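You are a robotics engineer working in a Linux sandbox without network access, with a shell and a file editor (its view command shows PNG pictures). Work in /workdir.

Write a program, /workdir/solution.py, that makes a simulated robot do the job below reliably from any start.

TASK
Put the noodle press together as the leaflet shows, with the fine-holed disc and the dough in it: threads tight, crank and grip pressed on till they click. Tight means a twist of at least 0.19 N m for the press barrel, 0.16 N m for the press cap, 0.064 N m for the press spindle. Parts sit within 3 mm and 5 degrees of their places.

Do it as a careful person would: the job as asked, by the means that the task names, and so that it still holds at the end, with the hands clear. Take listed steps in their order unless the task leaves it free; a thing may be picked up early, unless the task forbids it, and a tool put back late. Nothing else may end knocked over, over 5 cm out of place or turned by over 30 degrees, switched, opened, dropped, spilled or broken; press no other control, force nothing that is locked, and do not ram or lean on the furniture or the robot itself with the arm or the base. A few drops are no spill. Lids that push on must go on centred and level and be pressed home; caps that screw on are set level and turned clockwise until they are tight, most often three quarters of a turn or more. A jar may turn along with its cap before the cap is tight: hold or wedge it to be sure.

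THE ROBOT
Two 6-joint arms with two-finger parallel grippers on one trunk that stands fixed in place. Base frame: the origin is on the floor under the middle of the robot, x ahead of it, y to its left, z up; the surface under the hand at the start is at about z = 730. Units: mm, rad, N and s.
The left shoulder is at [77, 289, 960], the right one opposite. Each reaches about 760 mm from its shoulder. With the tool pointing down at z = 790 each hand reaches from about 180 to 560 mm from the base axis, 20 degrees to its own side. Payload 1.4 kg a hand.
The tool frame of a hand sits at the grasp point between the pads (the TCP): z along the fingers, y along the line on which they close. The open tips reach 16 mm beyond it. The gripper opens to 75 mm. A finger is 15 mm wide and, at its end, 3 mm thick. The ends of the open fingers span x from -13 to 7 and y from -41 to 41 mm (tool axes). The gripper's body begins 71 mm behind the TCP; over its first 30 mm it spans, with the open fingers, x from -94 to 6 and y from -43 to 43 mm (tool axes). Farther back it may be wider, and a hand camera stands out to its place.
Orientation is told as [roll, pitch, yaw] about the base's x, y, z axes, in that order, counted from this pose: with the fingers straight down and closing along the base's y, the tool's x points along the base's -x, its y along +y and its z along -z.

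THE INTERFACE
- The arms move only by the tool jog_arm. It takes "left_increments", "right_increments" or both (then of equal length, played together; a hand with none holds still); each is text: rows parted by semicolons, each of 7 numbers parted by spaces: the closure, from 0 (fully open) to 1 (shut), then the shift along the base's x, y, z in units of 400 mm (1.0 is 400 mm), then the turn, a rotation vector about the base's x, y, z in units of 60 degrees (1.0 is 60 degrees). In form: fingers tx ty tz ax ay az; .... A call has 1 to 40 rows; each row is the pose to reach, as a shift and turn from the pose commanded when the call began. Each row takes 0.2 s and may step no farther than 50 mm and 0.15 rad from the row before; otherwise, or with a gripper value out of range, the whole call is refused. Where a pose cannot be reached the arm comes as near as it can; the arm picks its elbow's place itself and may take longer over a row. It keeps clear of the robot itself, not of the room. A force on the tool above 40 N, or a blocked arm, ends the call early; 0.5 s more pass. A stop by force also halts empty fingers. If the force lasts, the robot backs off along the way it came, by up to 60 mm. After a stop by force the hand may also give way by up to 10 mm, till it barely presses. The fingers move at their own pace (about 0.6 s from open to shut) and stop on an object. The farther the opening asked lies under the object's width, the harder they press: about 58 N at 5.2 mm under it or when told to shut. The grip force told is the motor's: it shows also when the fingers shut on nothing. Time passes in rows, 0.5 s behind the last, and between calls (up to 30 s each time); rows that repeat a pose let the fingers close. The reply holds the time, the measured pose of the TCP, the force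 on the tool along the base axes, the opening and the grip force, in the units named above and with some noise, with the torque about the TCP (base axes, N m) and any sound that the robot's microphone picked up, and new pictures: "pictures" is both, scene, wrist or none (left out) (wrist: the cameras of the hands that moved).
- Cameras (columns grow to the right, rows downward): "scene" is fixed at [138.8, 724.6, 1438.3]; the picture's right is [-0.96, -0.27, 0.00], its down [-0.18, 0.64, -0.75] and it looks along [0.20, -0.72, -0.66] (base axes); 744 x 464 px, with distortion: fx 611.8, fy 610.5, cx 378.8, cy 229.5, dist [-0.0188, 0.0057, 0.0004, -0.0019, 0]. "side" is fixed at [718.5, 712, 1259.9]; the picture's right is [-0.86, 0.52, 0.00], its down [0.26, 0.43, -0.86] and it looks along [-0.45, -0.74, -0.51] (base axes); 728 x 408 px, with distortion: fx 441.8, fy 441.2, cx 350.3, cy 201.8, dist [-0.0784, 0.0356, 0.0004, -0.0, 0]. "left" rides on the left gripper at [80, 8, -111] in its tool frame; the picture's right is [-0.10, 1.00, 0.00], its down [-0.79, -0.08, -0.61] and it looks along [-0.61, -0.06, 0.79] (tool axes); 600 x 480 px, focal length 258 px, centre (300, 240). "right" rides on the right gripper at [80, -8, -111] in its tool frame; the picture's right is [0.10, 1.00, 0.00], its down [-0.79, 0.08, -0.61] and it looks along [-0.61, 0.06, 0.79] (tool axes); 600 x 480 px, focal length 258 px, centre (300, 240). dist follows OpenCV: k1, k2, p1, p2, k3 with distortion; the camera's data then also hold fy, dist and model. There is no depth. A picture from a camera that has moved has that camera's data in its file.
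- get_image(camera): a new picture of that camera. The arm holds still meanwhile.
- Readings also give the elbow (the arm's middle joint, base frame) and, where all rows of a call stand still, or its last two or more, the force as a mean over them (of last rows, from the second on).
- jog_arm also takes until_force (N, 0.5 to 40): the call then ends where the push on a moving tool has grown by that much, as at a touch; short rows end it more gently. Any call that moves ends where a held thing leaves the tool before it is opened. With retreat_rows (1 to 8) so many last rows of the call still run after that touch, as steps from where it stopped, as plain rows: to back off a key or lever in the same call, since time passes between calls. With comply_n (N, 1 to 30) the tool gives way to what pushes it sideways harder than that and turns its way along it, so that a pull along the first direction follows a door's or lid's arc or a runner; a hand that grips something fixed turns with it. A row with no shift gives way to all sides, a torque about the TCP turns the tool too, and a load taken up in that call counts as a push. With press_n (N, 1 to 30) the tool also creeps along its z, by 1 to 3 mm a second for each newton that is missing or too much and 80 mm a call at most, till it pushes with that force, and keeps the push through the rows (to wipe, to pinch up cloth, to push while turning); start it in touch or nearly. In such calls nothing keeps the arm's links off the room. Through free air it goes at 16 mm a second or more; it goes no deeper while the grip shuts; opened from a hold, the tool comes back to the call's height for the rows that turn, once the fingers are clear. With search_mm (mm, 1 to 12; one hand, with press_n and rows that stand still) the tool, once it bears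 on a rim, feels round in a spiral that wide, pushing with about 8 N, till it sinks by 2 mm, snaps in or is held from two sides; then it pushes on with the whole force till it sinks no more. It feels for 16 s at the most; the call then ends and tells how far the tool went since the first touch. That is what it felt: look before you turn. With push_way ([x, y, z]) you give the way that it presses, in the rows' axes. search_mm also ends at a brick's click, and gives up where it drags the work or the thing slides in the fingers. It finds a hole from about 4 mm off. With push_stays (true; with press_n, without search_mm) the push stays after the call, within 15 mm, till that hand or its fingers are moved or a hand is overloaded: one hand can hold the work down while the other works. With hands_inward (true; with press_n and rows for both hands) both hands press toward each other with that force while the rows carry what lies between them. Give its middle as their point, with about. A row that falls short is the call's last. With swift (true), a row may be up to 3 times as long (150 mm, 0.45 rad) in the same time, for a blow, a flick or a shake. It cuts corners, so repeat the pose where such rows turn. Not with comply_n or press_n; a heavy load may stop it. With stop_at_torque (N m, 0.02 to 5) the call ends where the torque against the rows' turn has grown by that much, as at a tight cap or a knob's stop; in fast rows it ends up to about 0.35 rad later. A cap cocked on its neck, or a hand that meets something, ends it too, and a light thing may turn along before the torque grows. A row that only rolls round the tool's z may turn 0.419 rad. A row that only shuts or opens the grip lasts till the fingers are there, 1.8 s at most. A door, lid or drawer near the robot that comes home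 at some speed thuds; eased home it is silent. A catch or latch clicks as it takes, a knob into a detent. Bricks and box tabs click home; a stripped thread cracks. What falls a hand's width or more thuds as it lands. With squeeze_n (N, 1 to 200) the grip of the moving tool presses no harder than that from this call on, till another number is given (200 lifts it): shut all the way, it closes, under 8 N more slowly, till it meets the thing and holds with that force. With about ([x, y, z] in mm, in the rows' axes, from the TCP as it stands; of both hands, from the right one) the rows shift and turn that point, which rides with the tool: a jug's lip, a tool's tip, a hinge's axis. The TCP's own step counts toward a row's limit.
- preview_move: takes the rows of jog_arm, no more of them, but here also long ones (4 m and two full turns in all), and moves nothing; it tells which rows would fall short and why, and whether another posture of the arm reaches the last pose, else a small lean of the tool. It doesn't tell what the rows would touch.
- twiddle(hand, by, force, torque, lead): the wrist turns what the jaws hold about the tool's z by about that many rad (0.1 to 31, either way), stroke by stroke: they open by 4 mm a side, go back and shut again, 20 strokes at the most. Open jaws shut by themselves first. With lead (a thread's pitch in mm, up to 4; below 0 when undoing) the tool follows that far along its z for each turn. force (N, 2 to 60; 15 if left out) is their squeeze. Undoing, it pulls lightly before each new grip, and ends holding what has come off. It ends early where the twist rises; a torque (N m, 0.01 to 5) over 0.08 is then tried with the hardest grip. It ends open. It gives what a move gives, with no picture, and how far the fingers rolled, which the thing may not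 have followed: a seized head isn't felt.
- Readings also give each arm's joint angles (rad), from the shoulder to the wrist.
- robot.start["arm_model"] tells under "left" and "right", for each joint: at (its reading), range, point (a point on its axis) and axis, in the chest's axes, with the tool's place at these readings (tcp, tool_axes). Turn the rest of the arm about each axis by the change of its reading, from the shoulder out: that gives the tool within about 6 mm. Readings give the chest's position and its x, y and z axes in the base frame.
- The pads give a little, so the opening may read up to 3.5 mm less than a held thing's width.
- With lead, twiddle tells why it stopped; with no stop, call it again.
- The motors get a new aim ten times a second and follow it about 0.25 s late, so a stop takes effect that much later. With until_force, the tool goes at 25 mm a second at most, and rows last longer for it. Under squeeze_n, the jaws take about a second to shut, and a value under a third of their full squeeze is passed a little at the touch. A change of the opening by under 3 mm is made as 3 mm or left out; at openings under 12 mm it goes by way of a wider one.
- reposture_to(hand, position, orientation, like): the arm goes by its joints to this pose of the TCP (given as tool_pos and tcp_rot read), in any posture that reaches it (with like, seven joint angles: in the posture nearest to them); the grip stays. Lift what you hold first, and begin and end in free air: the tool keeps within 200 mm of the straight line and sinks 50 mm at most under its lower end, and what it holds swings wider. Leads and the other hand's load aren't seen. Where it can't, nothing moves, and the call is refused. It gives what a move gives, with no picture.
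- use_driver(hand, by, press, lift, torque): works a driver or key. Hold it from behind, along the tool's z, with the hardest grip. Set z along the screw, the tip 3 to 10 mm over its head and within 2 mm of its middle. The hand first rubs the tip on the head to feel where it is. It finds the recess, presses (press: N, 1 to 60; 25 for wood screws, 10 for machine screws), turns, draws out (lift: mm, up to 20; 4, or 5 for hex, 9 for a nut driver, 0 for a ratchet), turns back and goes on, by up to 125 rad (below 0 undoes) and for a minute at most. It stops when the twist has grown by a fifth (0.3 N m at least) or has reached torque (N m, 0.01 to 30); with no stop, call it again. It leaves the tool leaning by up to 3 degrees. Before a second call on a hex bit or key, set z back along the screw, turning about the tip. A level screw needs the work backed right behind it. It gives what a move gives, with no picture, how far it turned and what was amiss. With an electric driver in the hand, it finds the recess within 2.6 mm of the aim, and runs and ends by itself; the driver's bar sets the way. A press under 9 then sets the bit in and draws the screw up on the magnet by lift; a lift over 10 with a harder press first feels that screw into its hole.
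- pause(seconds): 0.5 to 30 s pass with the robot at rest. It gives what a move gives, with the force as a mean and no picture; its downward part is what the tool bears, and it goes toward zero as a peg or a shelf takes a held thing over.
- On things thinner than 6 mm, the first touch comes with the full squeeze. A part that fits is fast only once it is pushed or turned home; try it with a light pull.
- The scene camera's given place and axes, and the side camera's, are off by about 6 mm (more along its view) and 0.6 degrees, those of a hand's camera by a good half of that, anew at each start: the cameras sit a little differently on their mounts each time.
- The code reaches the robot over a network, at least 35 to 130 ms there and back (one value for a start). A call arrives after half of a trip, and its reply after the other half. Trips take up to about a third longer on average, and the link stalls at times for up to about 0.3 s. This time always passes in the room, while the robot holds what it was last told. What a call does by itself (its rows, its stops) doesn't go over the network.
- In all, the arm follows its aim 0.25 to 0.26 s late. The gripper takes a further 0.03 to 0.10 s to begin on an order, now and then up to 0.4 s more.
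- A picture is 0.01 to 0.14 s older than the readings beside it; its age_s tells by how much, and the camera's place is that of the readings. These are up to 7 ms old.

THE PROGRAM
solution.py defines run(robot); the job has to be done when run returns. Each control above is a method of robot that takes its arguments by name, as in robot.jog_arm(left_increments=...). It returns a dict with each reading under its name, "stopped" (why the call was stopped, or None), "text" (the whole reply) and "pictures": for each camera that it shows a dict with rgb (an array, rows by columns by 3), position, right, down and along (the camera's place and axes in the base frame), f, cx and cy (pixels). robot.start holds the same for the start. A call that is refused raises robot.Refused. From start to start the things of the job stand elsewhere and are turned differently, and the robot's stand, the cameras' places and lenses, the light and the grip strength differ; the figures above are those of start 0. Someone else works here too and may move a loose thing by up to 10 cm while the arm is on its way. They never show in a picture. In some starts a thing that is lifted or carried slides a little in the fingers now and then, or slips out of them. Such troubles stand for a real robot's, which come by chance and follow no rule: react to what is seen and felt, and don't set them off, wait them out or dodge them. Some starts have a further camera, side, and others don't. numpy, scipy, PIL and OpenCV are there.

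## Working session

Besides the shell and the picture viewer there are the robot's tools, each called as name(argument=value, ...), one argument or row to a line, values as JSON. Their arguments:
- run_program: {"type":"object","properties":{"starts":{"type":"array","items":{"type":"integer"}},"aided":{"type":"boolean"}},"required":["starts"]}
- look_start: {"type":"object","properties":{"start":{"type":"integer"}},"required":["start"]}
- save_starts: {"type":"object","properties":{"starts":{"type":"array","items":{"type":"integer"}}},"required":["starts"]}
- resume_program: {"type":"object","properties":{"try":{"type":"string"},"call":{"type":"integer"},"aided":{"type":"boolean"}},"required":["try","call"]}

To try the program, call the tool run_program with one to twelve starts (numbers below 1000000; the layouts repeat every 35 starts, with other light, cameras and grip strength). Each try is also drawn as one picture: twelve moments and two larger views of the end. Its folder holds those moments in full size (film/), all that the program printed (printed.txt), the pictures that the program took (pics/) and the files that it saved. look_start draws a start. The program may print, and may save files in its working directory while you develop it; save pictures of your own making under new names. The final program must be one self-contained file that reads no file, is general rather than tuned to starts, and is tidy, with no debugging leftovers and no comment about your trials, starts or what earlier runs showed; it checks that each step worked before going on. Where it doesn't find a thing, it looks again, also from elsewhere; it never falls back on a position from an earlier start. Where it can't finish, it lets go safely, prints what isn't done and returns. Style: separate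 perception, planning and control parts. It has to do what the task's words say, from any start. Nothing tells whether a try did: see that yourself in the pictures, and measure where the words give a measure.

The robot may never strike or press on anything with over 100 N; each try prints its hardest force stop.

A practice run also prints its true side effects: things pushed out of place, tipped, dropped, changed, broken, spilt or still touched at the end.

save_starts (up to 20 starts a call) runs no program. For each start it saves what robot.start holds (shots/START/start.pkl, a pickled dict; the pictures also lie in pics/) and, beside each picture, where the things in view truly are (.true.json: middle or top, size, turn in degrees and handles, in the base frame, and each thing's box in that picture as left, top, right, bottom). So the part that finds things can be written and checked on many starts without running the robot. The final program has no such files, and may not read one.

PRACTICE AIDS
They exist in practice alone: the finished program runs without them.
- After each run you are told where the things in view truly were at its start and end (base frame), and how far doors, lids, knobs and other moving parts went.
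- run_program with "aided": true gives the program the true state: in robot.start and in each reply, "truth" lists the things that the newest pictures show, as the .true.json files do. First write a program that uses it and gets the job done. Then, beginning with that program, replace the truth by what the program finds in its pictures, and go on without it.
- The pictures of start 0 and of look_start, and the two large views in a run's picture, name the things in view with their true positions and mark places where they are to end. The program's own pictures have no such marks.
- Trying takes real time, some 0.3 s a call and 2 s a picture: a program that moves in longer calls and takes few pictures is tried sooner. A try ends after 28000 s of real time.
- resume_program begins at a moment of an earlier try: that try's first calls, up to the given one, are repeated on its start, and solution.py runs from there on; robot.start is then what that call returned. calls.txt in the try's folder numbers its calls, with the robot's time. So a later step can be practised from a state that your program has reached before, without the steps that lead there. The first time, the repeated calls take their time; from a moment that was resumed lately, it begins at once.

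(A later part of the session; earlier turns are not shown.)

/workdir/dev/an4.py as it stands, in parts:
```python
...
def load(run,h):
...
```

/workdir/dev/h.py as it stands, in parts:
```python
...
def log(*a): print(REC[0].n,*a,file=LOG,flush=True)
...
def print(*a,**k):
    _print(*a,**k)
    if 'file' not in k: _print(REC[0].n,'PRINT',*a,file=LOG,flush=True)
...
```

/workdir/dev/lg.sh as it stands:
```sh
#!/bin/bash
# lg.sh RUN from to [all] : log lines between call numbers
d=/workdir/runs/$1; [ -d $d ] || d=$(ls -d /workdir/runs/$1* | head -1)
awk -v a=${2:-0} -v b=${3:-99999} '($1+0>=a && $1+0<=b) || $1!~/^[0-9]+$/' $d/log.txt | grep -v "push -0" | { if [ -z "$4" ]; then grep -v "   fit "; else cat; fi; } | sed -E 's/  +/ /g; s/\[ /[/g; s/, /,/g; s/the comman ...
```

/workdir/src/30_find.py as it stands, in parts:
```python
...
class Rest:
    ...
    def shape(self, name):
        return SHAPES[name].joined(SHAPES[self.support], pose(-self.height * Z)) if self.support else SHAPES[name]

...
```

```bash
cd /workdir; W=170 dev/lg.sh 026_start0 86 88 all; W=170 dev/lg.sh 026_start0 237 247 all;  ls runs/026_start0/v0{86,87,88}* runs/026_start0/v24*; cat dev/vs.py; cat src/34_follow.py
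```

```text
86 set down [296. -195. 742.]
86 plan barrel [('right',-45,51,[292,-10,742],1),('right',20,51,[296,-195,757],1)]
88 fit barrel [-15.1 0.7 0.5] [-0.1 0. -4.6] m 0.32 s 1.00
88 fit barrel [-22. 10.8 1.4] [0.1 -0. 0.1] m 0.77 s 1.00
88 PRINT Trouble with the barrel: the barrel is not where it was.
242 fit ring [3.1 0.1 -3.7] [0.4 0.2 5.7] m 0.82 s 1.00
242 fit ring [-0.7 -2.2 -1.8] [-0.2 -0.1 -0.8] m 0.84 s 1.00
242 fit dough [-0.2 0.3 -8.6] [-1.5 -0.9 -1.1] m 0.41 s 0.31
242 fit ring [0. -0. -0.5] [0. 0. -0.] m 0.84 s 1.00
242 inspect dough (array([-0.1,0.3,-8.1]),array([-1.6,-0.9,-1.1]),'yaw 61.6') dough [301,-197,789] y138 t0 [748,830]; ring [327,-152,751] y-117 t0 [742,761]
247 fit ring [-2.2 2.4 1.9] [0.1 -0.1 0.1] m 0.82 s 1.00
247 fit ring [2.4 -1. -0.5] [-0.2 -0.3 -0.5] m 0.84 s 1.00
247 fit dough [0. 0.1 -4.9] [-0.6 -0.1 -9.8] m 0.47 s 0.39
247 fit ring [-0. -0. 0.1] [0. -0. 0.] m 0.84 s 1.00
247 inspect dough (array([0. ,0.1,-13. ]),array([-0.6,-0.1,-9.8]),'yaw 51.9') dough [301,-197,789] y138 t0 [748,830]; ring [327,-152,751] y-117 t0 [742,761]
247 PRINT Trouble with the dough: the dough does not sit in its place.
runs/026_start0/v088_barrel.jpg
runs/026_start0/v242_dough_ring.jpg
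runs/026_start0/v242_ring.jpg
runs/026_start0/v247_dough_ring.jpg
runs/026_start0/v247_ring.jpg
import cv2,numpy as np,sys,glob,os
# usage: vs.py RUN width scale patterns... : packs pictures saved by the program
run='/workdir/runs/'+sys.argv[1]; run=run if os.path.isdir(run) else sorted(glob.glob(run+'*'))[0]; W=int(sys.argv[2]); sc=float(sys.argv[3]); fs=[]
for a in sys.argv[4:]: fs+=sorted(glob.glob(run+'/'+a))
rows=[[]]
for f in fs:
    im=cv2.imread(f)
    if '/pics/' in f and ('left' in f or 'right' in f): im=cv2.rotate(im,cv2.ROTATE_180)
    im=cv2.resize(im,None,fx=sc,fy=sc,interpolation=cv2.INTER_CUBIC if sc>1 else cv2.INTER_AREA); cv2.putText(im,os.path.basename(f)[:-4],(3,14),0,0.5,(0,0,255),1)
    if rows[-1] and sum(i.shape[1] for i in rows[-1])+im.shape[1]>W: rows.append([])
    rows[-1].append(im)
w=max(sum(i.shape[1] for i in r) for r in rows); out=[]
for r in rows:
    h=max(i.shape[0] for i in r); x=np.hstack([np.pad(i,((0,h-i.shape[0]),(0,0),(0,0))) for i in r]); out.append(np.pad(x,((0,0),(0,w-x.shape[1]),(0,0))))
cv2.imwrite('/workdir/dev/v/a.jpg',np.vstack(out),[1,90])
# =============================================================================
# Perception: keeping track of things from near
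# =============================================================================

def refit(thing, shots, reaches=(12, 32)):
    """A belief about a resting thing that may have shifted, and perhaps turned a little."""
    tilt = 0.05 if getattr(thing, "tilted", False) else 0.008
    best = None
    for reach in reaches:
        belief = resting_belief(thing, reach / 2, tilt=tilt)
        scan_shape(belief, shots, level_steps(reach, 1.5, (-0.08, -0.04, 0, 0.04, 0.08)))
        fit_shapes([belief], shots, (5, 3, 2), shakes=0.7 * (len(shots) > 1))
        if best is None or belief.match > best.match + 0.08:
            best = belief
        if best.match > 0.65:
            break
    return best


def still_there(thing, shots):
    """Whether the shots show a resting thing about where it was; if so its pose is brought up to date."""
    shots = nearest_shots(thing, shots, 4)
    belief = refit(thing, shots, (9,))
    if belief.match > 0.6:
        thing.pose = belief.pose
    return belief.match > 0.6


def held_belief(tool, cargo, slide):
    """A belief about what a hand holds: centred by the jaws, free to slide and swing between them."""
    return Belief(cargo.shape, tool @ cargo.pose, [slide, slide / 3, slide, 0.005 * slide, 0.025 * slide, 0.005 * slide],
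                  tool @ pose(8 * Z))


def slide_steps(reach):
    """Steps by which a held thing may have slid and swung between the jaws."""
    line = np.arange(-reach, reach + 0.1, 1.5)
    return np.array([(x, 0, z, 0, swing, 0) for x in line for z in line for swing in line * 0.025])


def press_belief(ring, height, shift):
    """A belief about the press that lets it lean a little about its axis at a height."""
    return Belief(ring.shape, ring.pose, [shift, shift, 1 + shift / 4, 0.008, 0.008, 0.01 * shift], ring.pose @ pose(height * Z))


def find_press(press, shot, height, screens=()):
    """A belief about the press from one shot, which may show it well off its place."""
    belief = press_belief(press, height, 8)
    scan_shape(belief, [shot], level_steps(21, 1.5, (-0.08, -0.04, 0, 0.04, 0.08)), screens)
    fit_shapes([belief], [shot], (5, 3, 2), screens)
    return belief


def register(shot, thing, reach, screens=()):
    """Corrects a shot's camera so that it shows a thing where it is taken to be."""
    view = pose(thing.middle, turn_onto(Z, thing.middle - shot.camera[:3, 3]))
    belief = Belief(thing.shape, thing.pose, [reach / 2, reach / 2, 5, 0.02, 0.02, 0.02], view)
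    scan_shape(belief, [shot], level_steps(reach, 1.5), screens)
    fit_shapes([belief], [shot], (5, 3, 2), screens)
    shot.correct(thing.pose @ inverse(belief.pose))


def levelled(where, height):
    """The pose that stands upright and has the same point on its axis at a height."""
    return pose(place(where, height * Z[None])[0] - height * Z, turn(heading(where[:3, 0]) * Z))


class Watch:
    """Follows a held part and the press's mouth in two pictures at a time.

    One is the carrying hand's own. The other hand stands still at the side; the press shows where its camera is.
    """

    def __init__(self, cargo, press, mouth):
        self.cargo, self.press, self.mouth = cargo, press, mouth
        self.side_camera = None

    def update(self, own, side, anew):
        """Refits both, anew or from the last look. Tells whether the pictures show them."""
        cargo, press = held_belief(own.tool, self.cargo, 3.0 if anew else 1.2), self.press
        if anew:
            scan_shape(cargo, [own], slide_steps(7.5))
            screens = [(cargo.shape, cargo.pose)]
            press = find_press(press, own, self.mouth, screens)
            side.mask_other_hand(own.tool, own.opening)
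            register(side, Thing(press.shape, press.pose), 24, screens)
            side.mask_other_hand(own.tool, own.opening)
            cargo = held_belief(own.tool, Thing(cargo.shape, inverse(own.tool) @ cargo.pose), 3.0)
            scan_shape(cargo, [own, side], slide_steps(6))
        else:
            side.correct(self.side_camera @ inverse(side.camera))
            side.mask_other_hand(own.tool, own.opening)
        press = press_belief(press, self.mouth, 2.5)
        cameras = fit_shapes([cargo, press], [own, side], (6, 3, 2), shakes=[0, 2])
        if min(cargo.match, press.match) < 0.5:
            return False
        self.cargo.pose, self.press.pose = inverse(own.tool) @ cargo.pose, levelled(press.pose, self.mouth)
        self.side_camera = self.press.pose @ inverse(press.pose) @ cameras[1]
        return Truels: cannot access 'runs/026_start0/v086*': No such file or directory
ls: cannot access 'runs/026_start0/v087*': No such file or directory
```

```bash
cd /workdir; python3 - <<'E'
import pickle,glob
for f in sorted(glob.glob('runs/02*/log.pkl')):
    L=pickle.load(open(f,'rb'))
    for i,d in enumerate(L):
        s=d.get('kw',{}).get('squeeze_n')
        if s is not None and s<8:
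            side='left' if 'left_increments' in d['kw'] else 'right'
            out=[]
            for e in L[i:i+40]:
                if side+'_grip_width' in e:
                    v=(e[side+'_grip_width'],e[side+'_gripper_force'])
                    if not out or abs(out[-1][0]-v[0])>0.15: out.append(v)
                    if v[0]>45: break
            print(f[5:-8],i,s,out)
E
python3 dev/vs.py 026_start0 1200 1 'v088*' 'v242_dough*'
```

```text
021_start0 48 4.5 [(34.8, 3.5)]
022_start0 24 4.5 [(34.8, 3.4), (33.2, 5.2), (57.2, 0.0)]
024_start0 234 4.5 [(34.8, 3.1), (33.6, 3.9), (56.8, 0.0)]
024_start1 336 4.5 [(33.1, 5.6), (32.8, 5.0), (56.9, 0.1)]
024_start15 322 4.5 [(34.9, 3.5), (56.9, 0.1)]
026_start0 214 4.5 [(34.8, 3.7), (29.2, 8.4), (57.2, 0.0)]
026_start1 241 4.5 [(33.5, 5.8), (57.2, 0.0)]
026_start15 166 4.5 [(33.1, 6.5), (56.9, 0.1)]
026_start15 261 4.5 [(35.6, 2.8), (33.8, 4.5)]
```

View /workdir/dev/v/a.jpg

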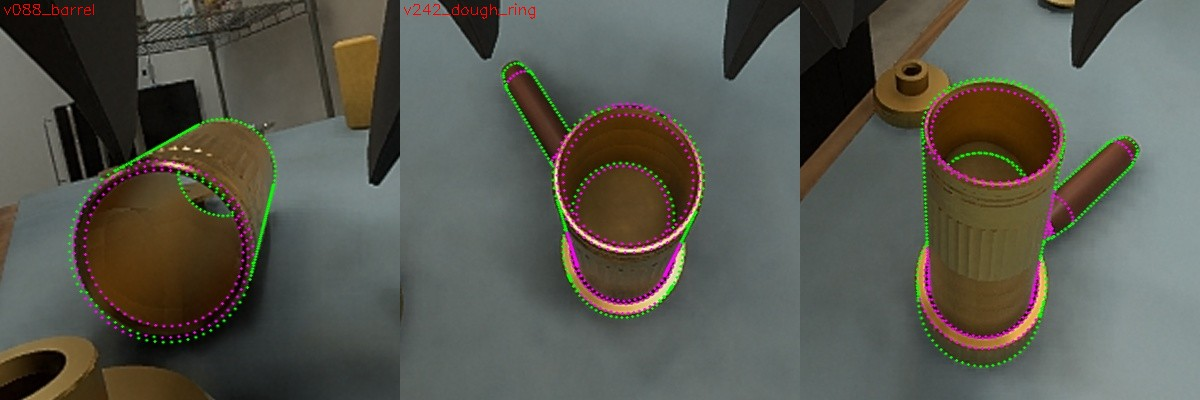

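```bash
cd /workdir; cat dev/th.py; for s in 0 1 4 22; do echo == $s; python3 dev/th.py 026_start$s barrel 0 130 | awk 'NR%1==0' | cut -c1-120 | head -14; done
```

```text
import pickle,sys
# th.py RUN name [from to]: truth history of a thing (changes only)
L=pickle.load(open('/workdir/runs/%s/log.pkl'%sys.argv[1],'rb')); last=None
a,b=(int(x) for x in sys.argv[3:5]) if len(sys.argv)>3 else (0,9999)
for n,d in enumerate(L):
    for t in d.get('truth') or []:
        if sys.argv[2] in t['name'] and a<=n<=b:
            k=(t['centre'],t['yaw'],t['tilt'])
            if k!=last: print(n,k,t['foot_top_z']); last=k
== 0
0 ([290.0, 0.0, 767.0], 54.0, 90) [742.0, 792.0]
48 ([290.0, 0.0, 767.0], 151.0, 90) [742.0, 792.0]
49 ([269.0, 11.0, 767.0], 151.0, 90) [732.0, 802.0]
87 ([269.0, 12.0, 767.0], 151.0, 90) [732.0, 801.0]
== 1
0 ([515.0, -24.0, 767.0], 135.0, 90) [742.0, 792.0]
48 ([511.0, -25.0, 767.0], -164.0, 90) [737.0, 796.0]
49 ([492.0, -30.0, 767.0], -164.0, 90) [732.0, 802.0]
== 4
0 ([264.0, -178.0, 767.0], 66.0, 90) [742.0, 792.0]
47 ([264.0, -178.0, 767.0], 60.0, 90) [742.0, 792.0]
48 ([271.0, -180.0, 767.0], -14.0, 90) [736.0, 798.0]
49 ([288.0, -184.0, 767.0], -14.0, 90) [732.0, 802.0]
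94 ([287.0, -184.0, 767.0], -14.0, 90) [732.0, 802.0]
95 ([287.0, -184.0, 767.0], -13.0, 90) [732.0, 801.0]
== 22
0 ([597.0, 87.0, 767.0], 128.0, 90) [742.0, 792.0]
48 ([597.0, 87.0, 767.0], -153.0, 90) [742.0, 792.0]
49 ([575.0, 76.0, 767.0], -153.0, 90) [732.0, 802.0]
```

```bash
cd /workdir; for r in 024_start0 024_start1 024_start4 024_start15 024_start19 024_start22 026_start15 026_start19 023_start0 020_start0; do echo == $r; python3 dev/th.py $r barrel 0 75 2>&1| cut -c1-120 | head -4; done; sed -n '/^--- 4[3-9] /,/^t:/p' runs/026_start0/texts.txt | cut -c1-150 | grep -v "^left\|^right\|^chest\|^wall" | head -30
```

```text
== 024_start0
0 ([290.0, 0.0, 767.0], 54.0, 90) [742.0, 792.0]
48 ([290.0, 0.0, 767.0], 151.0, 90) [742.0, 792.0]
49 ([268.0, 12.0, 767.0], 151.0, 90) [733.0, 801.0]
== 024_start1
0 ([515.0, -24.0, 767.0], 135.0, 90) [742.0, 792.0]
48 ([508.0, -26.0, 767.0], -164.0, 90) [736.0, 798.0]
49 ([492.0, -30.0, 767.0], -164.0, 90) [732.0, 802.0]
== 024_start4
0 ([264.0, -178.0, 767.0], 66.0, 90) [742.0, 792.0]
48 ([266.0, -179.0, 767.0], -14.0, 90) [740.0, 794.0]
49 ([288.0, -184.0, 767.0], -14.0, 90) [732.0, 802.0]
== 024_start15
0 ([374.0, -500.0, 767.0], 136.0, 90) [742.0, 792.0]
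48 ([371.0, -494.0, 767.0], 113.0, 90) [736.0, 798.0]
49 ([369.0, -489.0, 767.0], 113.0, 90) [733.0, 801.0]
== 024_start19
0 ([495.0, -220.0, 767.0], 74.0, 90) [742.0, 792.0]
48 ([499.0, -224.0, 767.0], -45.0, 90) [737.0, 797.0]
49 ([512.0, -237.0, 767.0], -45.0, 90) [732.0, 802.0]
== 024_start22
0 ([597.0, 87.0, 767.0], 128.0, 90) [742.0, 792.0]
48 ([590.0, 84.0, 767.0], -153.0, 90) [736.0, 798.0]
49 ([575.0, 76.0, 767.0], -153.0, 90) [732.0, 802.0]
== 026_start15
0 ([374.0, -500.0, 767.0], 136.0, 90) [742.0, 792.0]
48 ([369.0, -489.0, 767.0], 113.0, 90) [733.0, 801.0]
== 026_start19
0 ([495.0, -220.0, 767.0], 74.0, 90) [742.0, 792.0]
48 ([495.0, -219.0, 767.0], 135.0, 90) [741.0, 793.0]
49 ([478.0, -203.0, 767.0], 135.0, 90) [732.0, 802.0]
== 023_start0
0 ([364.0, -177.0, 804.0], -7.0, 0) [749.0, 859.0]
48 ([364.0, -178.0, 804.0], -7.0, 0) [749.0, 859.0]
53 ([366.0, -178.0, 804.0], -6.0, 0) [749.0, 859.0]
54 ([367.0, -178.0, 804.0], -6.0, 1) [749.0, 859.0]
== 020_start0
Traceback (most recent call last):
  File "/workdir/dev/th.py", line 3, in <module>
    L=pickle.load(open('/workdir/runs/%s/log.pkl'%sys.argv[1],'rb')); last=None
                  ~~~~^^^^^^^^^^^^^^^^^^^^^^^^^^^^^^^^^^^^^^^^^^^^^
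--- 43 jog_arm {'left_increments': '11 rows, last 0.000000 -0.009621 -0.077155 0.097503 -0.093237 -0.282457 1.218257', 'pictures': 'none'}
t: 55.2
--- 44 jog_arm {'right_increments': '26 rows, last 0.133333 0.063511 1.449109 -0.467395 0.090271 -0.276304 1.482301', 'pictures': 'none'}
t: 91.0
--- 45 get_image {'camera': 'right'}
taken
--- 46 jog_arm {'right_increments': '2 rows, last 0.133333 0.017124 0.020420 -0.050113 0.013215 0.022245 -0.006099', 'pictures': 'none'}
t: 92.1
--- 47 jog_arm {'right_increments': '4 rows, last 0.133333 0.003088 0.020968 -0.051445 -0.007813 -0.023373 0.001928', 'pictures': 'none'}
t: 93.5
--- 48 jog_arm {'right_increments': '6 rows, last 1.000000 0.000000 0.000000 0.000000 0.000000 0.000000 0.000000', 'pictures': 'none', 'squeeze_n': 18
t: 96.5
--- 49 jog_arm {'right_increments': '4 rows, last 1.000000 -0.001232 -0.002870 0.115421 0.005195 -0.002229 -0.000000', 'pictures': 'none'}
t: 97.8
```

```bash
cd /workdir; W=175 dev/lg.sh 026_start1 225 999 | head -50; echo; W=175 dev/lg.sh 026_start19 55 999 | grep -v "swing\|stock" | head -50
```

```text
236 stock missing ['barrel'] {'spare disc 0': ([286,148,746],1.67),'spare disc 2': ([287,321,747],1.63),'cap': ([293,-331,756],1.67),'grip': ([311,-205,752],1.67),'spindle': (
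236 plan dough [('right',0,41,[446,-203,742],1)]
243 picked right pos [206.9 104.6 844.5] F [-0.4 0. -3.8] T [0.06 -0.01 0.03] w 33.5 gf 5.5 dough [198,96,812] y-145 t0 [771,853]
248 set down [446. -203. 742.]
248 MARK barrel_on t 479 wall 636
256 part [275. -115.2 758.4] barrel [264,-118,811] y-162 t0 [755,866]; ring [272,-69,752] y-99 t0 [742,761]
258 PRINT Trouble with the barrel: the jaws closed to 13 mm on the barrel.
308 stock missing ['barrel'] {'spare disc 0': ([286,148,746],1.67),'spare disc 2': ([287,321,747],1.63),'cap': ([294,-330,756],1.67),'grip': ([311,-204,752],1.67),'spindle': (
308 MARK barrel_on t 590 wall 755
315 part [281. -110.3 758.9] barrel [271,-114,811] y-152 t0 [756,866]; ring [279,-65,751] y-100 t0 [742,761]
317 PRINT Trouble with the barrel: the jaws closed to 10 mm on the barrel.
367 stock missing ['barrel'] {'spare disc 0': ([286,148,746],1.67),'spare disc 2': ([287,321,747],1.63),'cap': ([293,-330,755],1.67),'grip': ([311,-204,752],1.67),'spindle': (
367 MARK barrel_on t 703 wall 862
374 PRINT Trouble with the barrel: the barrel is not to be seen on the press.
374 ENOUGH
374 END wall 893

55 set down [270. -103. 742.]
55 plan disc [('left',0,49,[270,-103,769],1)]
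63 picked left pos [331.6 227. 795.1] F [0.3 -0.2 -1.9] T [-0.03 -0.04 -0.02] w 47.6 gf 16.3 disc [329,235,783] y-90 t0 [782,785]
64 PRINT Trouble with the disc: no hand can look at [270. -103. 761.].
72 set down [332. 227. 752.]
115 site [273. -106.] 88
115 plan disc [('left',0,49,[273,-107,769],1)]
122 picked left pos [329.9 223.7 795.8] F [1.8 -1. -2.1] T [0.03 -0.01 -0.09] w 47.6 gf 16.7 disc [330,231,786] y-90 t0 [785,788]
127 off [12.4 -2.4 21.3] [0.1 -0.8 -43.9] F [-1. 2.7 0.4] disc [279,-94,785] y-61 t1 [783,787]; ring [279,-56,751] y-91 t0 [742,761]
132 off [1.1 0.4 11.5] [0.6 0. -44. ] F [1. 0.6 -0.2] disc [276,-105,774] y-61 t1 [772,775]; ring [279,-56,751] y-91 t0 [742,761]
137 off [-0.9 0.7 10.1] [-0.1 -0.4 -44.1] F [2.2 -2.9 0.6] disc [276,-106,772] y-61 t1 [770,774]; ring [279,-56,751] y-91 t0 [742,761]
141 off [-0.2 0.1 10.9] [0.2 0.1 -44.2] F [1.8 -1.9 0.1] disc [277,-106,773] y-61 t0 [772,775]; ring [279,-56,751] y-91 t0 [742,761]
141 MARK disc_over t 279 wall 418
141 enter True left pos [265.3 -115.9 781.6] F [1.8 -1.9 0.1] T [0.04 0.05 -0.02] w 47.6 gf 16.9
142 MARK disc_in t 284 wall 422
150 inspect disc (array([0.1,1.1,0.1]),array([-0. ,0.3,-16. ]),'yaw 71.0') disc [277,-106,747] y-61 t0 [746,748]; ring [279,-56,751] y-91 t0 [742,761]
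150 MARK barrel t 306 wall 440
150 plan barrel [('right',-45,51,[301,-244,742],1),('right',20,51,[271,-104,757],1)]
158 picked right pos [438.8 -230.7 784.8] F [-0.2 0.2 -5.3] T [-0.01 0. 0.06] w 49.0 gf 57.8 barrel [464,-206,781] y132 t87 [744,819]
163 set down [301. -244. 742.]
163 plan barrel [('right',20,51,[271,-104,757],1)]
170 picked right pos [289.6 -240.7 851.1] F [1. 0.2 -4.9] T [0.02 -0.03 0. ] w 49.6 gf 57.6 barrel [300,-236,824] y-17 t2 [768,880]
175 off [-3.3 1.6 16.4] [-0.1 0.8 -74.3] F [-2.6 -2.4 -3.3] barrel [276,-107,831] y-8 t3 [775,888]; ring [279,-56,751] y-91 t0 [742,761]
180 off [-2.9 0. 4.3] [0.1 -0. -74.3] F [1.1 0.3 -1.1] barrel [278,-108,819] y-8 t2 [763,875]; ring [279,-56,751] y-91 t0 [742,761]
183 off [0. -0. 3.] [-0. 0.3 -74.3] F [0.2 -0.7 -1.3] barrel [278,-105,818] y-8 t2 [762,874]; ring [279,-56,751] y-91 t0 [742,761]
183 MARK barrel_over t 365 wall 508
186 off [-0.4 0.6 -4.5] [-0.2 0.4 -74.8] F [-0.5 -2.2 5.1] barrel [278,-105,812] y-8 t1 [756,867]; ring [279,-55,752] y-91 t1 [741,762]
186 enter True right pos [270. -104.4 839.3] F [-0.5 -2.2 5.1] T [0.1 0.26 0.07] w 49.6 gf 58.0
187 MARK barrel_in t 372 wall 520
191 MARK barrel_on t 382 wall 530
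198 PRINT Trouble with the barrel: the barrel is not to be seen on the press.
248 MARK barrel_on t 488 wall 641
255 PRINT Trouble with the barrel: the barrel is not to be seen on the press.
305 MARK barrel_on t 595 wall 746
312 PRINT Trouble with the barrel: the barrel is not to be seen on the press.
362 MARK barrel_on t 705 wall 846
369 PRINT Trouble with the barrel: the barrel is not to be seen on the press.
369 ENOUGH
369 END wall 871
```

```bash
cd /workdir; W=175 dev/lg.sh 026_start1 140 195 all | grep -v "plan\|stock" | tail -22; cp /dev/null /tmp/x; python3 dev/vs.py 026_start19 1200 1 'v198*' 'v255*'; cp dev/v/a.jpg dev/v/b.jpg; python3 dev/vs.py 026_start1 1200 1 'v18[0-9]_barrel.jpg' 'v19*' 'v256*' 'v315*'; python3 -c "
import cv2,numpy as np
a,b=cv2.imread('dev/v/a.jpg'),cv2.imread('dev/v/b.jpg'); w=max(a.shape[1],b.shape[1])
cv2.imwrite('dev/v/a.jpg',np.vstack([np.pad(x,((0,0),(0,w-x.shape[1]),(0,0))) for x in (a,b)]))"
```

```text
161 fit ring [3.4 0.9 13.4] [-0.7 0.9 -0.6] m 0.84 s 1.00
161 fit barrel [0.7 0. -0.6] [-0. -0.1 0. ] m 0.64 s 1.00
161 fit ring [0.7 -0.3 -1.6] [0.1 -0.1 0.1] m 0.84 s 1.00
161 off [-6.3 -2.4 27. ] [0.9 -0.8 -43.8] F [1.9 2.2 -2.3] barrel [244,-130,842] y-77 t1 [786,897]; ring [257,-74,751] y-105 t0 [742,761]
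166 fit barrel [-0.2 -0.1 0.2] [0.1 0.1 -0. ] m 0.65 s 1.00
166 fit ring [0.6 0.5 -0.4] [0.2 0. -0.1] m 0.82 s 0.85
166 off [0. -0.3 6.1] [-0.2 0. -43.9] F [-0.9 -2.1 -1.7] barrel [243,-122,821] y-77 t1 [766,876]; ring [257,-74,751] y-105 t0 [742,761]
169 fit barrel [-0.1 -0.1 0.1] [-0. 0.1 0. ] m 0.66 s 1.00
169 fit ring [0.5 -0.1 -0.4] [0.1 -0. -0.1] m 0.83 s 0.81
169 off [-0.8 -0.3 3.8] [0.2 0.2 -43.5] F [0. -0.4 -2. ] barrel [243,-123,818] y-77 t0 [763,873]; ring [257,-74,751] y-105 t0 [742,761]
169 MARK barrel_over t 313 wall 460
172 fit barrel [0.5 0. -0.4] [-0.1 0.6 0. ] m 0.63 s 0.92
172 fit ring [-0.4 0.1 0.7] [0.1 -0. 0.1] m 0.83 s 0.75
172 off [-0.4 0.2 -3.9] [0.2 0.6 -43.6] F [-0.7 -2.1 6. ] barrel [243,-122,811] y-77 t0 [756,866]; ring [257,-74,752] y-105 t0 [742,761]
172 enter True right pos [254.5 -114.1 840.4] F [-0.7 -2.1 6. ] T [0.11 0.29 0.09] w 49.0 gf 52.2
173 MARK barrel_in t 321 wall 473
174 swing -1.2 right pos [255.4 -111.9 841.4] F [-0.2 -4.4 -1.5] T [0.3 -0.02 0.06] w 49.0 gf 51.8
177 MARK barrel_on t 331 wall 483
179 fit ring [4.3 -15.1 1.3] [-0.4 -0. 1.8] m 0.83 s 0.59
184 fit barrel [-0.6 11.7 0.7] [-0. -0. -0.] m 0.43 s 0.94
184 part [258.4 -118.2 759.4] barrel [247,-121,811] y-146 t0 [756,866]; ring [259,-73,751] y-105 t0 [742,761]
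186 PRINT Trouble with the barrel: the jaws closed to 35 mm on the barrel.
```

View /workdir/dev/v/a.jpg

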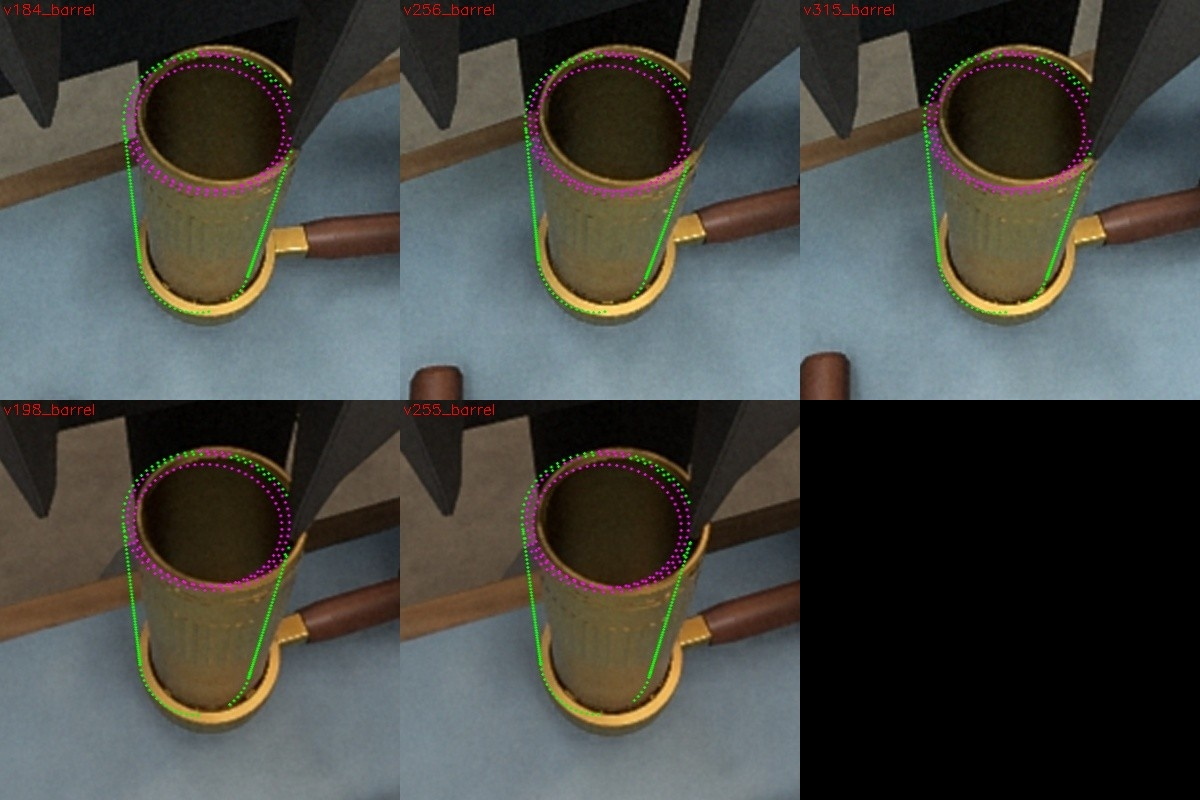

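```bash
cd /workdir; W=150 dev/lg.sh 026_start4 165 330 | grep -v "plan\|stock" | sed 's/right pos //; s/torque grew.*//' | head -56
```

```text
208 site [349. -189.] 76
215 picked left pos [470.2 162. 837.1] F [-0.2 -0.2 -4.6] T [-0.02 -0.06 0.01] w 49.6 gf 51.9 barrel [459,175,813] y-122 t3 [757,870]
220 set down [420. 52. 742.]
228 picked [411.1 49.6 834.8] F [0.5 1.6 -5.3] T [0.05 -0.08 0. ] w 49.0 gf 51.6 barrel [405,55,809] y-141 t4 [752,866]
233 off [-0.7 -4.3 30.9] [-2.3 2. -105.1] F [3.3 2.5 -2.4] barrel [354,-181,845] y-176 t3 [788,902]; ring [364,-132,751] y-103 t0 [742,761]
238 off [-2.2 1.5 4.5] [-0. 0.4 -104.9] F [0.2 -0.4 -0.9] barrel [348,-184,819] y-176 t4 [762,876]; ring [364,-132,751] y-103 t0 [742,761]
242 off [-0.4 -0.5 1.6] [-0.3 -0.2 -104.8] F [-0.3 -0.5 -2.1] barrel [349,-183,816] y-176 t5 [759,873]; ring [364,-132,751] y-103 t0 [742,761]
242 MARK barrel_over t 455 wall 639
245 off [-0.3 0.1 -2.4] [-0.6 -0.8 -105.1] F [-2.2 -2. 6.8] barrel [350,-182,812] y-176 t4 [755,870]; ring [364,-132,751] y-103 t0 [742,761]
245 enter True [346.4 -188.7 838.5] F [-2.2 -2. 6.8] T [-0.1 0.42 0.06] w 48.6 gf 50.4
246 MARK barrel_in t 462 wall 654
247 swing -1.2 [351. -180.7 841. ] F [-2.8 -3.1 -2.8] T [0.04 0.04 -0.01] w 48.6 gf 50.1
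250 MARK barrel_on t 473 wall 667
257 part [351.7 -188.9 752.4] barrel [353,-181,803] y119 t0 [748,858]; ring [365,-133,751] y-103 t0 [742,761]
260 swing -3.9 [352.2 -186.9 849.9] F [2.3 0.4 -0.2] T [-0.01 0.01 0.05] w 49.6 gf 16.0
263 part [351.5 -187.5 749.3] barrel [355,-182,803] y-104 t0 [748,858]; ring [365,-133,751] y-103 t0 [742,761]
266 swing -3.9 [351.4 -191. 843.3] F [-0.3 -0.6 -1.4] T [0.02 -0.04 0.05] w 49.0 gf 16.0
269 part [350.7 -187.6 749.1] barrel [354,-182,803] y35 t0 [748,858]; ring [365,-134,751] y-103 t0 [742,761]
272 swing -3.9 [349.7 -188.7 845.1] F [1.2 0.5 0.5] T [-0.01 0.13 0.06] w 49.0 gf 15.2
275 part [351.4 -188.8 749.4] barrel [354,-183,803] y171 t0 [748,858]; ring [365,-134,751] y-103 t0 [742,761]
278 swing -3.9 [348.6 -188.4 845.5] F [2. -0.4 0. ] T [0.01 0.12 0.05] w 49.3 gf 14.2
281 part [351.4 -189. 748.8] barrel [354,-183,803] y-52 t0 [748,858]; ring [365,-134,751] y-103 t0 [742,761]
284 swing -3.9 [351. -189.9 843.5] F [2.2 -0.4 -1.7] T [0.06 0.04 0.04] w 49.3 gf 16.2
287 part [350.6 -187.9 748. ] barrel [355,-183,803] y84 t0 [748,858]; ring [365,-134,751] y-103 t0 [742,761]
290 swing -3.9 [349.4 -190.2 844.2] F [2.9 -0.9 -0.4] T [0.01 0.09 0.07] w 49.6 gf 14.4
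293 part [351.2 -189.2 749. ] barrel [354,-184,803] y-139 t0 [748,858]; ring [365,-134,751] y-103 t0 [742,761]
296 swing -3.9 [350.6 -188.1 845.7] F [4. -0.3 0.4] T [-0.02 0.13 0.02] w 49.6 gf 15.3
299 part [351.2 -188.5 748.6] barrel [355,-183,803] y-2 t0 [748,858]; ring [365,-134,751] y-103 t0 [742,761]
302 swing -3.9 [350.3 -190.8 844.6] F [1.4 -0.3 0.1] T [0.03 0.07 0.06] w 49.9 gf 14.6
305 part [351.6 -189.6 749.6] barrel [355,-184,803] y135 t0 [748,858]; ring [365,-135,751] y-103 t0 [742,761]
308 swing -3.9 [349.2 -191.1 844.2] F [1.9 0. 1.7] T [-0.03 0.14 0.06] w 49.9 gf 14.9
311 part [352.1 -189.7 750.1] barrel [355,-184,803] y-87 t0 [748,858]; ring [365,-135,751] y-103 t0 [742,761]
314 swing -3.9 [351.2 -188.3 850.3] F [2.1 -0.2 0.7] T [0. 0.05 0.03] w 49.9 gf 15.4
316 PRINT Trouble with the barrel: the barrel does not become tight.
```

```bash
cd /workdir; W=170 dev/lg.sh 026_start22 125 330 | grep -v "stock" | head -24; echo; W=170 dev/lg.sh 026_start15 55 62 all; W=170 dev/lg.sh 026_start15 345 400 all | grep -v "stock" | tail -12; cat src/44_views.py; sed -n '/def look_at/,$p' src/62_scout.py
```

```text
145 site [321. -184.] 74
145 plan barrel [('left',130,51,[457,173,767],0),('right',-35,50,[321,-184,757],1)]
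152 picked left pos [558.8 70.4 771.8] F [3.2 -0.2 -6. ] T [-0.11 -0.12 0. ] w 49.0 gf 50.7 barrel [560,82,773] y-150 t93 [735,811]
157 set down [457. 173. 767.]
157 plan barrel [('right',-35,50,[321,-184,757],1)]
165 picked right pos [445.6 64.3 778. ] F [-0.2 0. -4.9] T [-0.04 -0.07 0.04] w 49.3 gf 50.1 barrel [459,100,770] y176 t87 [732,807]
170 off [-1.9 5.7 34.3] [4.8 -2.7 64.3] F [-0.1 0.3 -3.8] barrel [326,-186,849] y-170 t5 [792,907]; ring [342,-138,751] y-107 t0 [742,761]
175 off [0.4 -0.5 6.3] [0.2 0. 64.1] F [0.8 -0.3 -1.7] barrel [328,-184,821] y-170 t1 [766,877]; ring [342,-138,751] y-107 t0 [742,761]
179 off [0.4 0.2 3.9] [0. 0. 64.1] F [0.3 -0.1 -0.9] barrel [328,-184,819] y-170 t1 [764,874]; ring [342,-138,751] y-107 t0 [742,761]
179 MARK barrel_over t 370 wall 521
182 off [-1.2 0.6 -3.1] [-0.1 -0.5 63.3] F [-0.2 -0.1 1.7] barrel [328,-185,811] y-171 t0 [756,867]; ring [343,-137,752] y-107 t0 [742,761]
182 enter True right pos [316.7 -176.9 855.5] F [-0.2 -0.1 1.7] T [0.16 0.22 0.07] w 49.3 gf 49.7
183 MARK barrel_in t 378 wall 535
184 swing -1.2 right pos [326.1 -167.1 855. ] F [-4.5 -4.7 -2.6] T [0.09 -0.03 0.11] w 49.3 gf 50.2
186 PRINT Trouble with the barrel: there is no free way for the right hand.
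188 PRINT While freeing the hands: there is no free way for the right hand.
188 PRINT Trouble with the barrel: there is no free way for the right hand.
190 PRINT While freeing the hands: there is no free way for the right hand.
190 PRINT Trouble with the barrel: there is no free way for the right hand.
192 PRINT While freeing the hands: there is no free way for the right hand.
192 PRINT Trouble with the barrel: there is no free way for the right hand.
192 ENOUGH
192 END wall 554

55 set down [314. -197. 742.]
55 plan disc [('right',-10,49,[314,-197,769],1)]
57 fit disc [-1.8 2.8 0.3] [0. -0. -3.7] m 0.97 s 1.00
62 fit disc [-0.3 -0.3 -0. ] [0.1 1.1 0. ] m 0.82 s 1.00
62 picked right pos [328.6 137.2 789.7] F [-0.9 -0.7 -1.6] T [0.08 -0.03 -0.01] w 47.5 gf 15.3 disc [328,134,783] y-90 t0 [782,784]
376 fit ring [0.2 -0.2 -0.2] [0.1 0. 0. ] m 0.85 s 0.64
376 off [-0.6 0.1 3.8] [0.2 0.1 -74.4] F [0.1 -0.3 0.2] cap [294,-204,878] y114 t1 [862,893]; barrel [294,-204,804] y151 t0 [749,859]
376 MARK cap_over t 689 wall 992
379 fit cap [-0.1 0. -0. ] [-0. 1. -0.] m 0.69 s 1.00
379 fit ring [0.6 -0.1 0.2] [0. -0. 0.1] m 0.85 s 0.54
379 off [-0.3 -0. -3. ] [0.2 1.1 -74.5] F [0.6 -0.3 4.7] cap [295,-204,871] y114 t0 [856,886]; barrel [295,-204,804] y151 t0 [749,859]
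379 enter True right pos [302.9 -202.2 880.1] F [0.6 -0.3 4.7] T [0.03 0.1 0.01] w 56.2 gf 56.2
380 MARK cap_in t 697 wall 1009
381 swing -1.2 right pos [303. -204.7 879.7] F [4. -1. -0.3] T [-0.03 0.19 0.05] w 56.2 gf 56.4
384 MARK cap_on t 707 wall 1020
386 fit ring [4.8 -9.4 0.2] [-0.3 0.3 -7.3] m 0.82 s 0.47
386 PRINT Trouble with the cap: the left hand cannot go straight on.
# =============================================================================
# Planning: where to look from
# =============================================================================

# Tool positions, and yaw (from the line to the arm's base) and pitch in degrees, that show the whole
# workplace from several sides. They are told for the right hand; the left one mirrors them.
SURVEY = ((230, -210, 970, -30, 10), (470, -110, 970, -30, 25), (450, -170, 940, -90, 10), (400, -330, 920, -70, 25),
          (420, -50, 940, 60, 20), (430, -250, 980, 80, 15), (430, -430, 935, 80, 25), (425, -440, 935, 95, -10),
          (380, -460, 930, 95, 25), (240, -430, 950, 80, -10))
CLEAR_RAY = unit([-0.29, 0.0, 1.0])


def survey_poses(chain, side):
    views = np.array(SURVEY, float)
    positions = views[:, :3] * MIRROR[side]
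    yaws = heading(positions - chain.base) + MIRROR[side][1] * np.radians(views[:, 3])
    return pose(positions, hand_axes(yaws, np.radians(views[:, 4])))


def viewpoints(room, point, size, others, dip, across=None):
    """Sides and tool poses, the best first, from which an open hand sees what lies within size of a point.

    others gives, for each side that may look, the posture of the other arm. The view should go down by the
    angle dip and, seen from above, run square to the direction across.
    """
    yaws, pitches, ranges = (a.ravel() for a in np.meshgrid(
        np.radians(np.arange(0, 360, 12)), np.radians(np.arange(-20, 81, 10)), max(180, 2.9 * size) + np.array([0, 30, 60, 90, 130, 180])))
    axes = hand_axes(yaws, pitches)
    rays = axes @ CLEAR_RAY
    merit = -ranges / 25 - 7 * np.abs(np.arcsin(-rays[:, 2]) - dip)
    if across is not None:
        merit += 12 * np.abs(np.sin(heading(rays) - heading(across)))
    options = []
    for side, other in others.items():
        tools = pose(point - ranges[:, None] * rays - axes @ room.calibration.mount(side)[:3, 3], axes)
        q = room.chains[side].ik(tools)
        good = (room.clearance(side, Posture(q), others=other) >= room.WIDE) & room.overlooks(side, tools, point)
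        centres, radii = (a[2 * len(FINGER_SPHERES):] for a in room.spheres(other_side(side), other)[:2])
        nearest = point - np.clip(rays @ (point - centres).T, 0, ranges[:, None])[..., None] * rays[:, None]
        hidden = ramp((np.linalg.norm(nearest - centres, axis=-1) - radii).min(1), 25, 0)
        score = (merit + 10 * np.minimum(room.chains[side].room(q), 0.3) - 0.5 * np.abs(q[:, 5]) - strain(q) - 20 * hidden
                 + 3 * room.overlooks(side, tools, at_height(pose(point), BOARD_TOP)[:3, 3]))
        options += [(score[k], side, tools[k]) for k in np.flatnonzero(good)]
    chosen = []
    for _, side, tool in sorted(options, key=lambda option: -option[0]):
        if len(chosen) < 6 and all(side != other or gap(tool, near)[0] > 70 for other, near in chosen):
            chosen.append((side, tool))
    return chosen
    def look_at(self, point, size, sides, dip, across=None):
        """A near picture of what lies within size of a point, by one of these hands; the other one stays where it is."""
        hands = self.mover.hands
        for side, tool in viewpoints(self.room, point, size, {side: hands[other_side(side)].posture for side in sides}, dip, across):
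            path = self.mover.way_to(hands[side], tool, FULL_OPENING)
            if path is not None:
                self.mover.travel(hands[side], tool, FULL_OPENING, path)
                return hands[side].shot()
        raise Trouble("no hand can look at %s" % np.rint(point))
```

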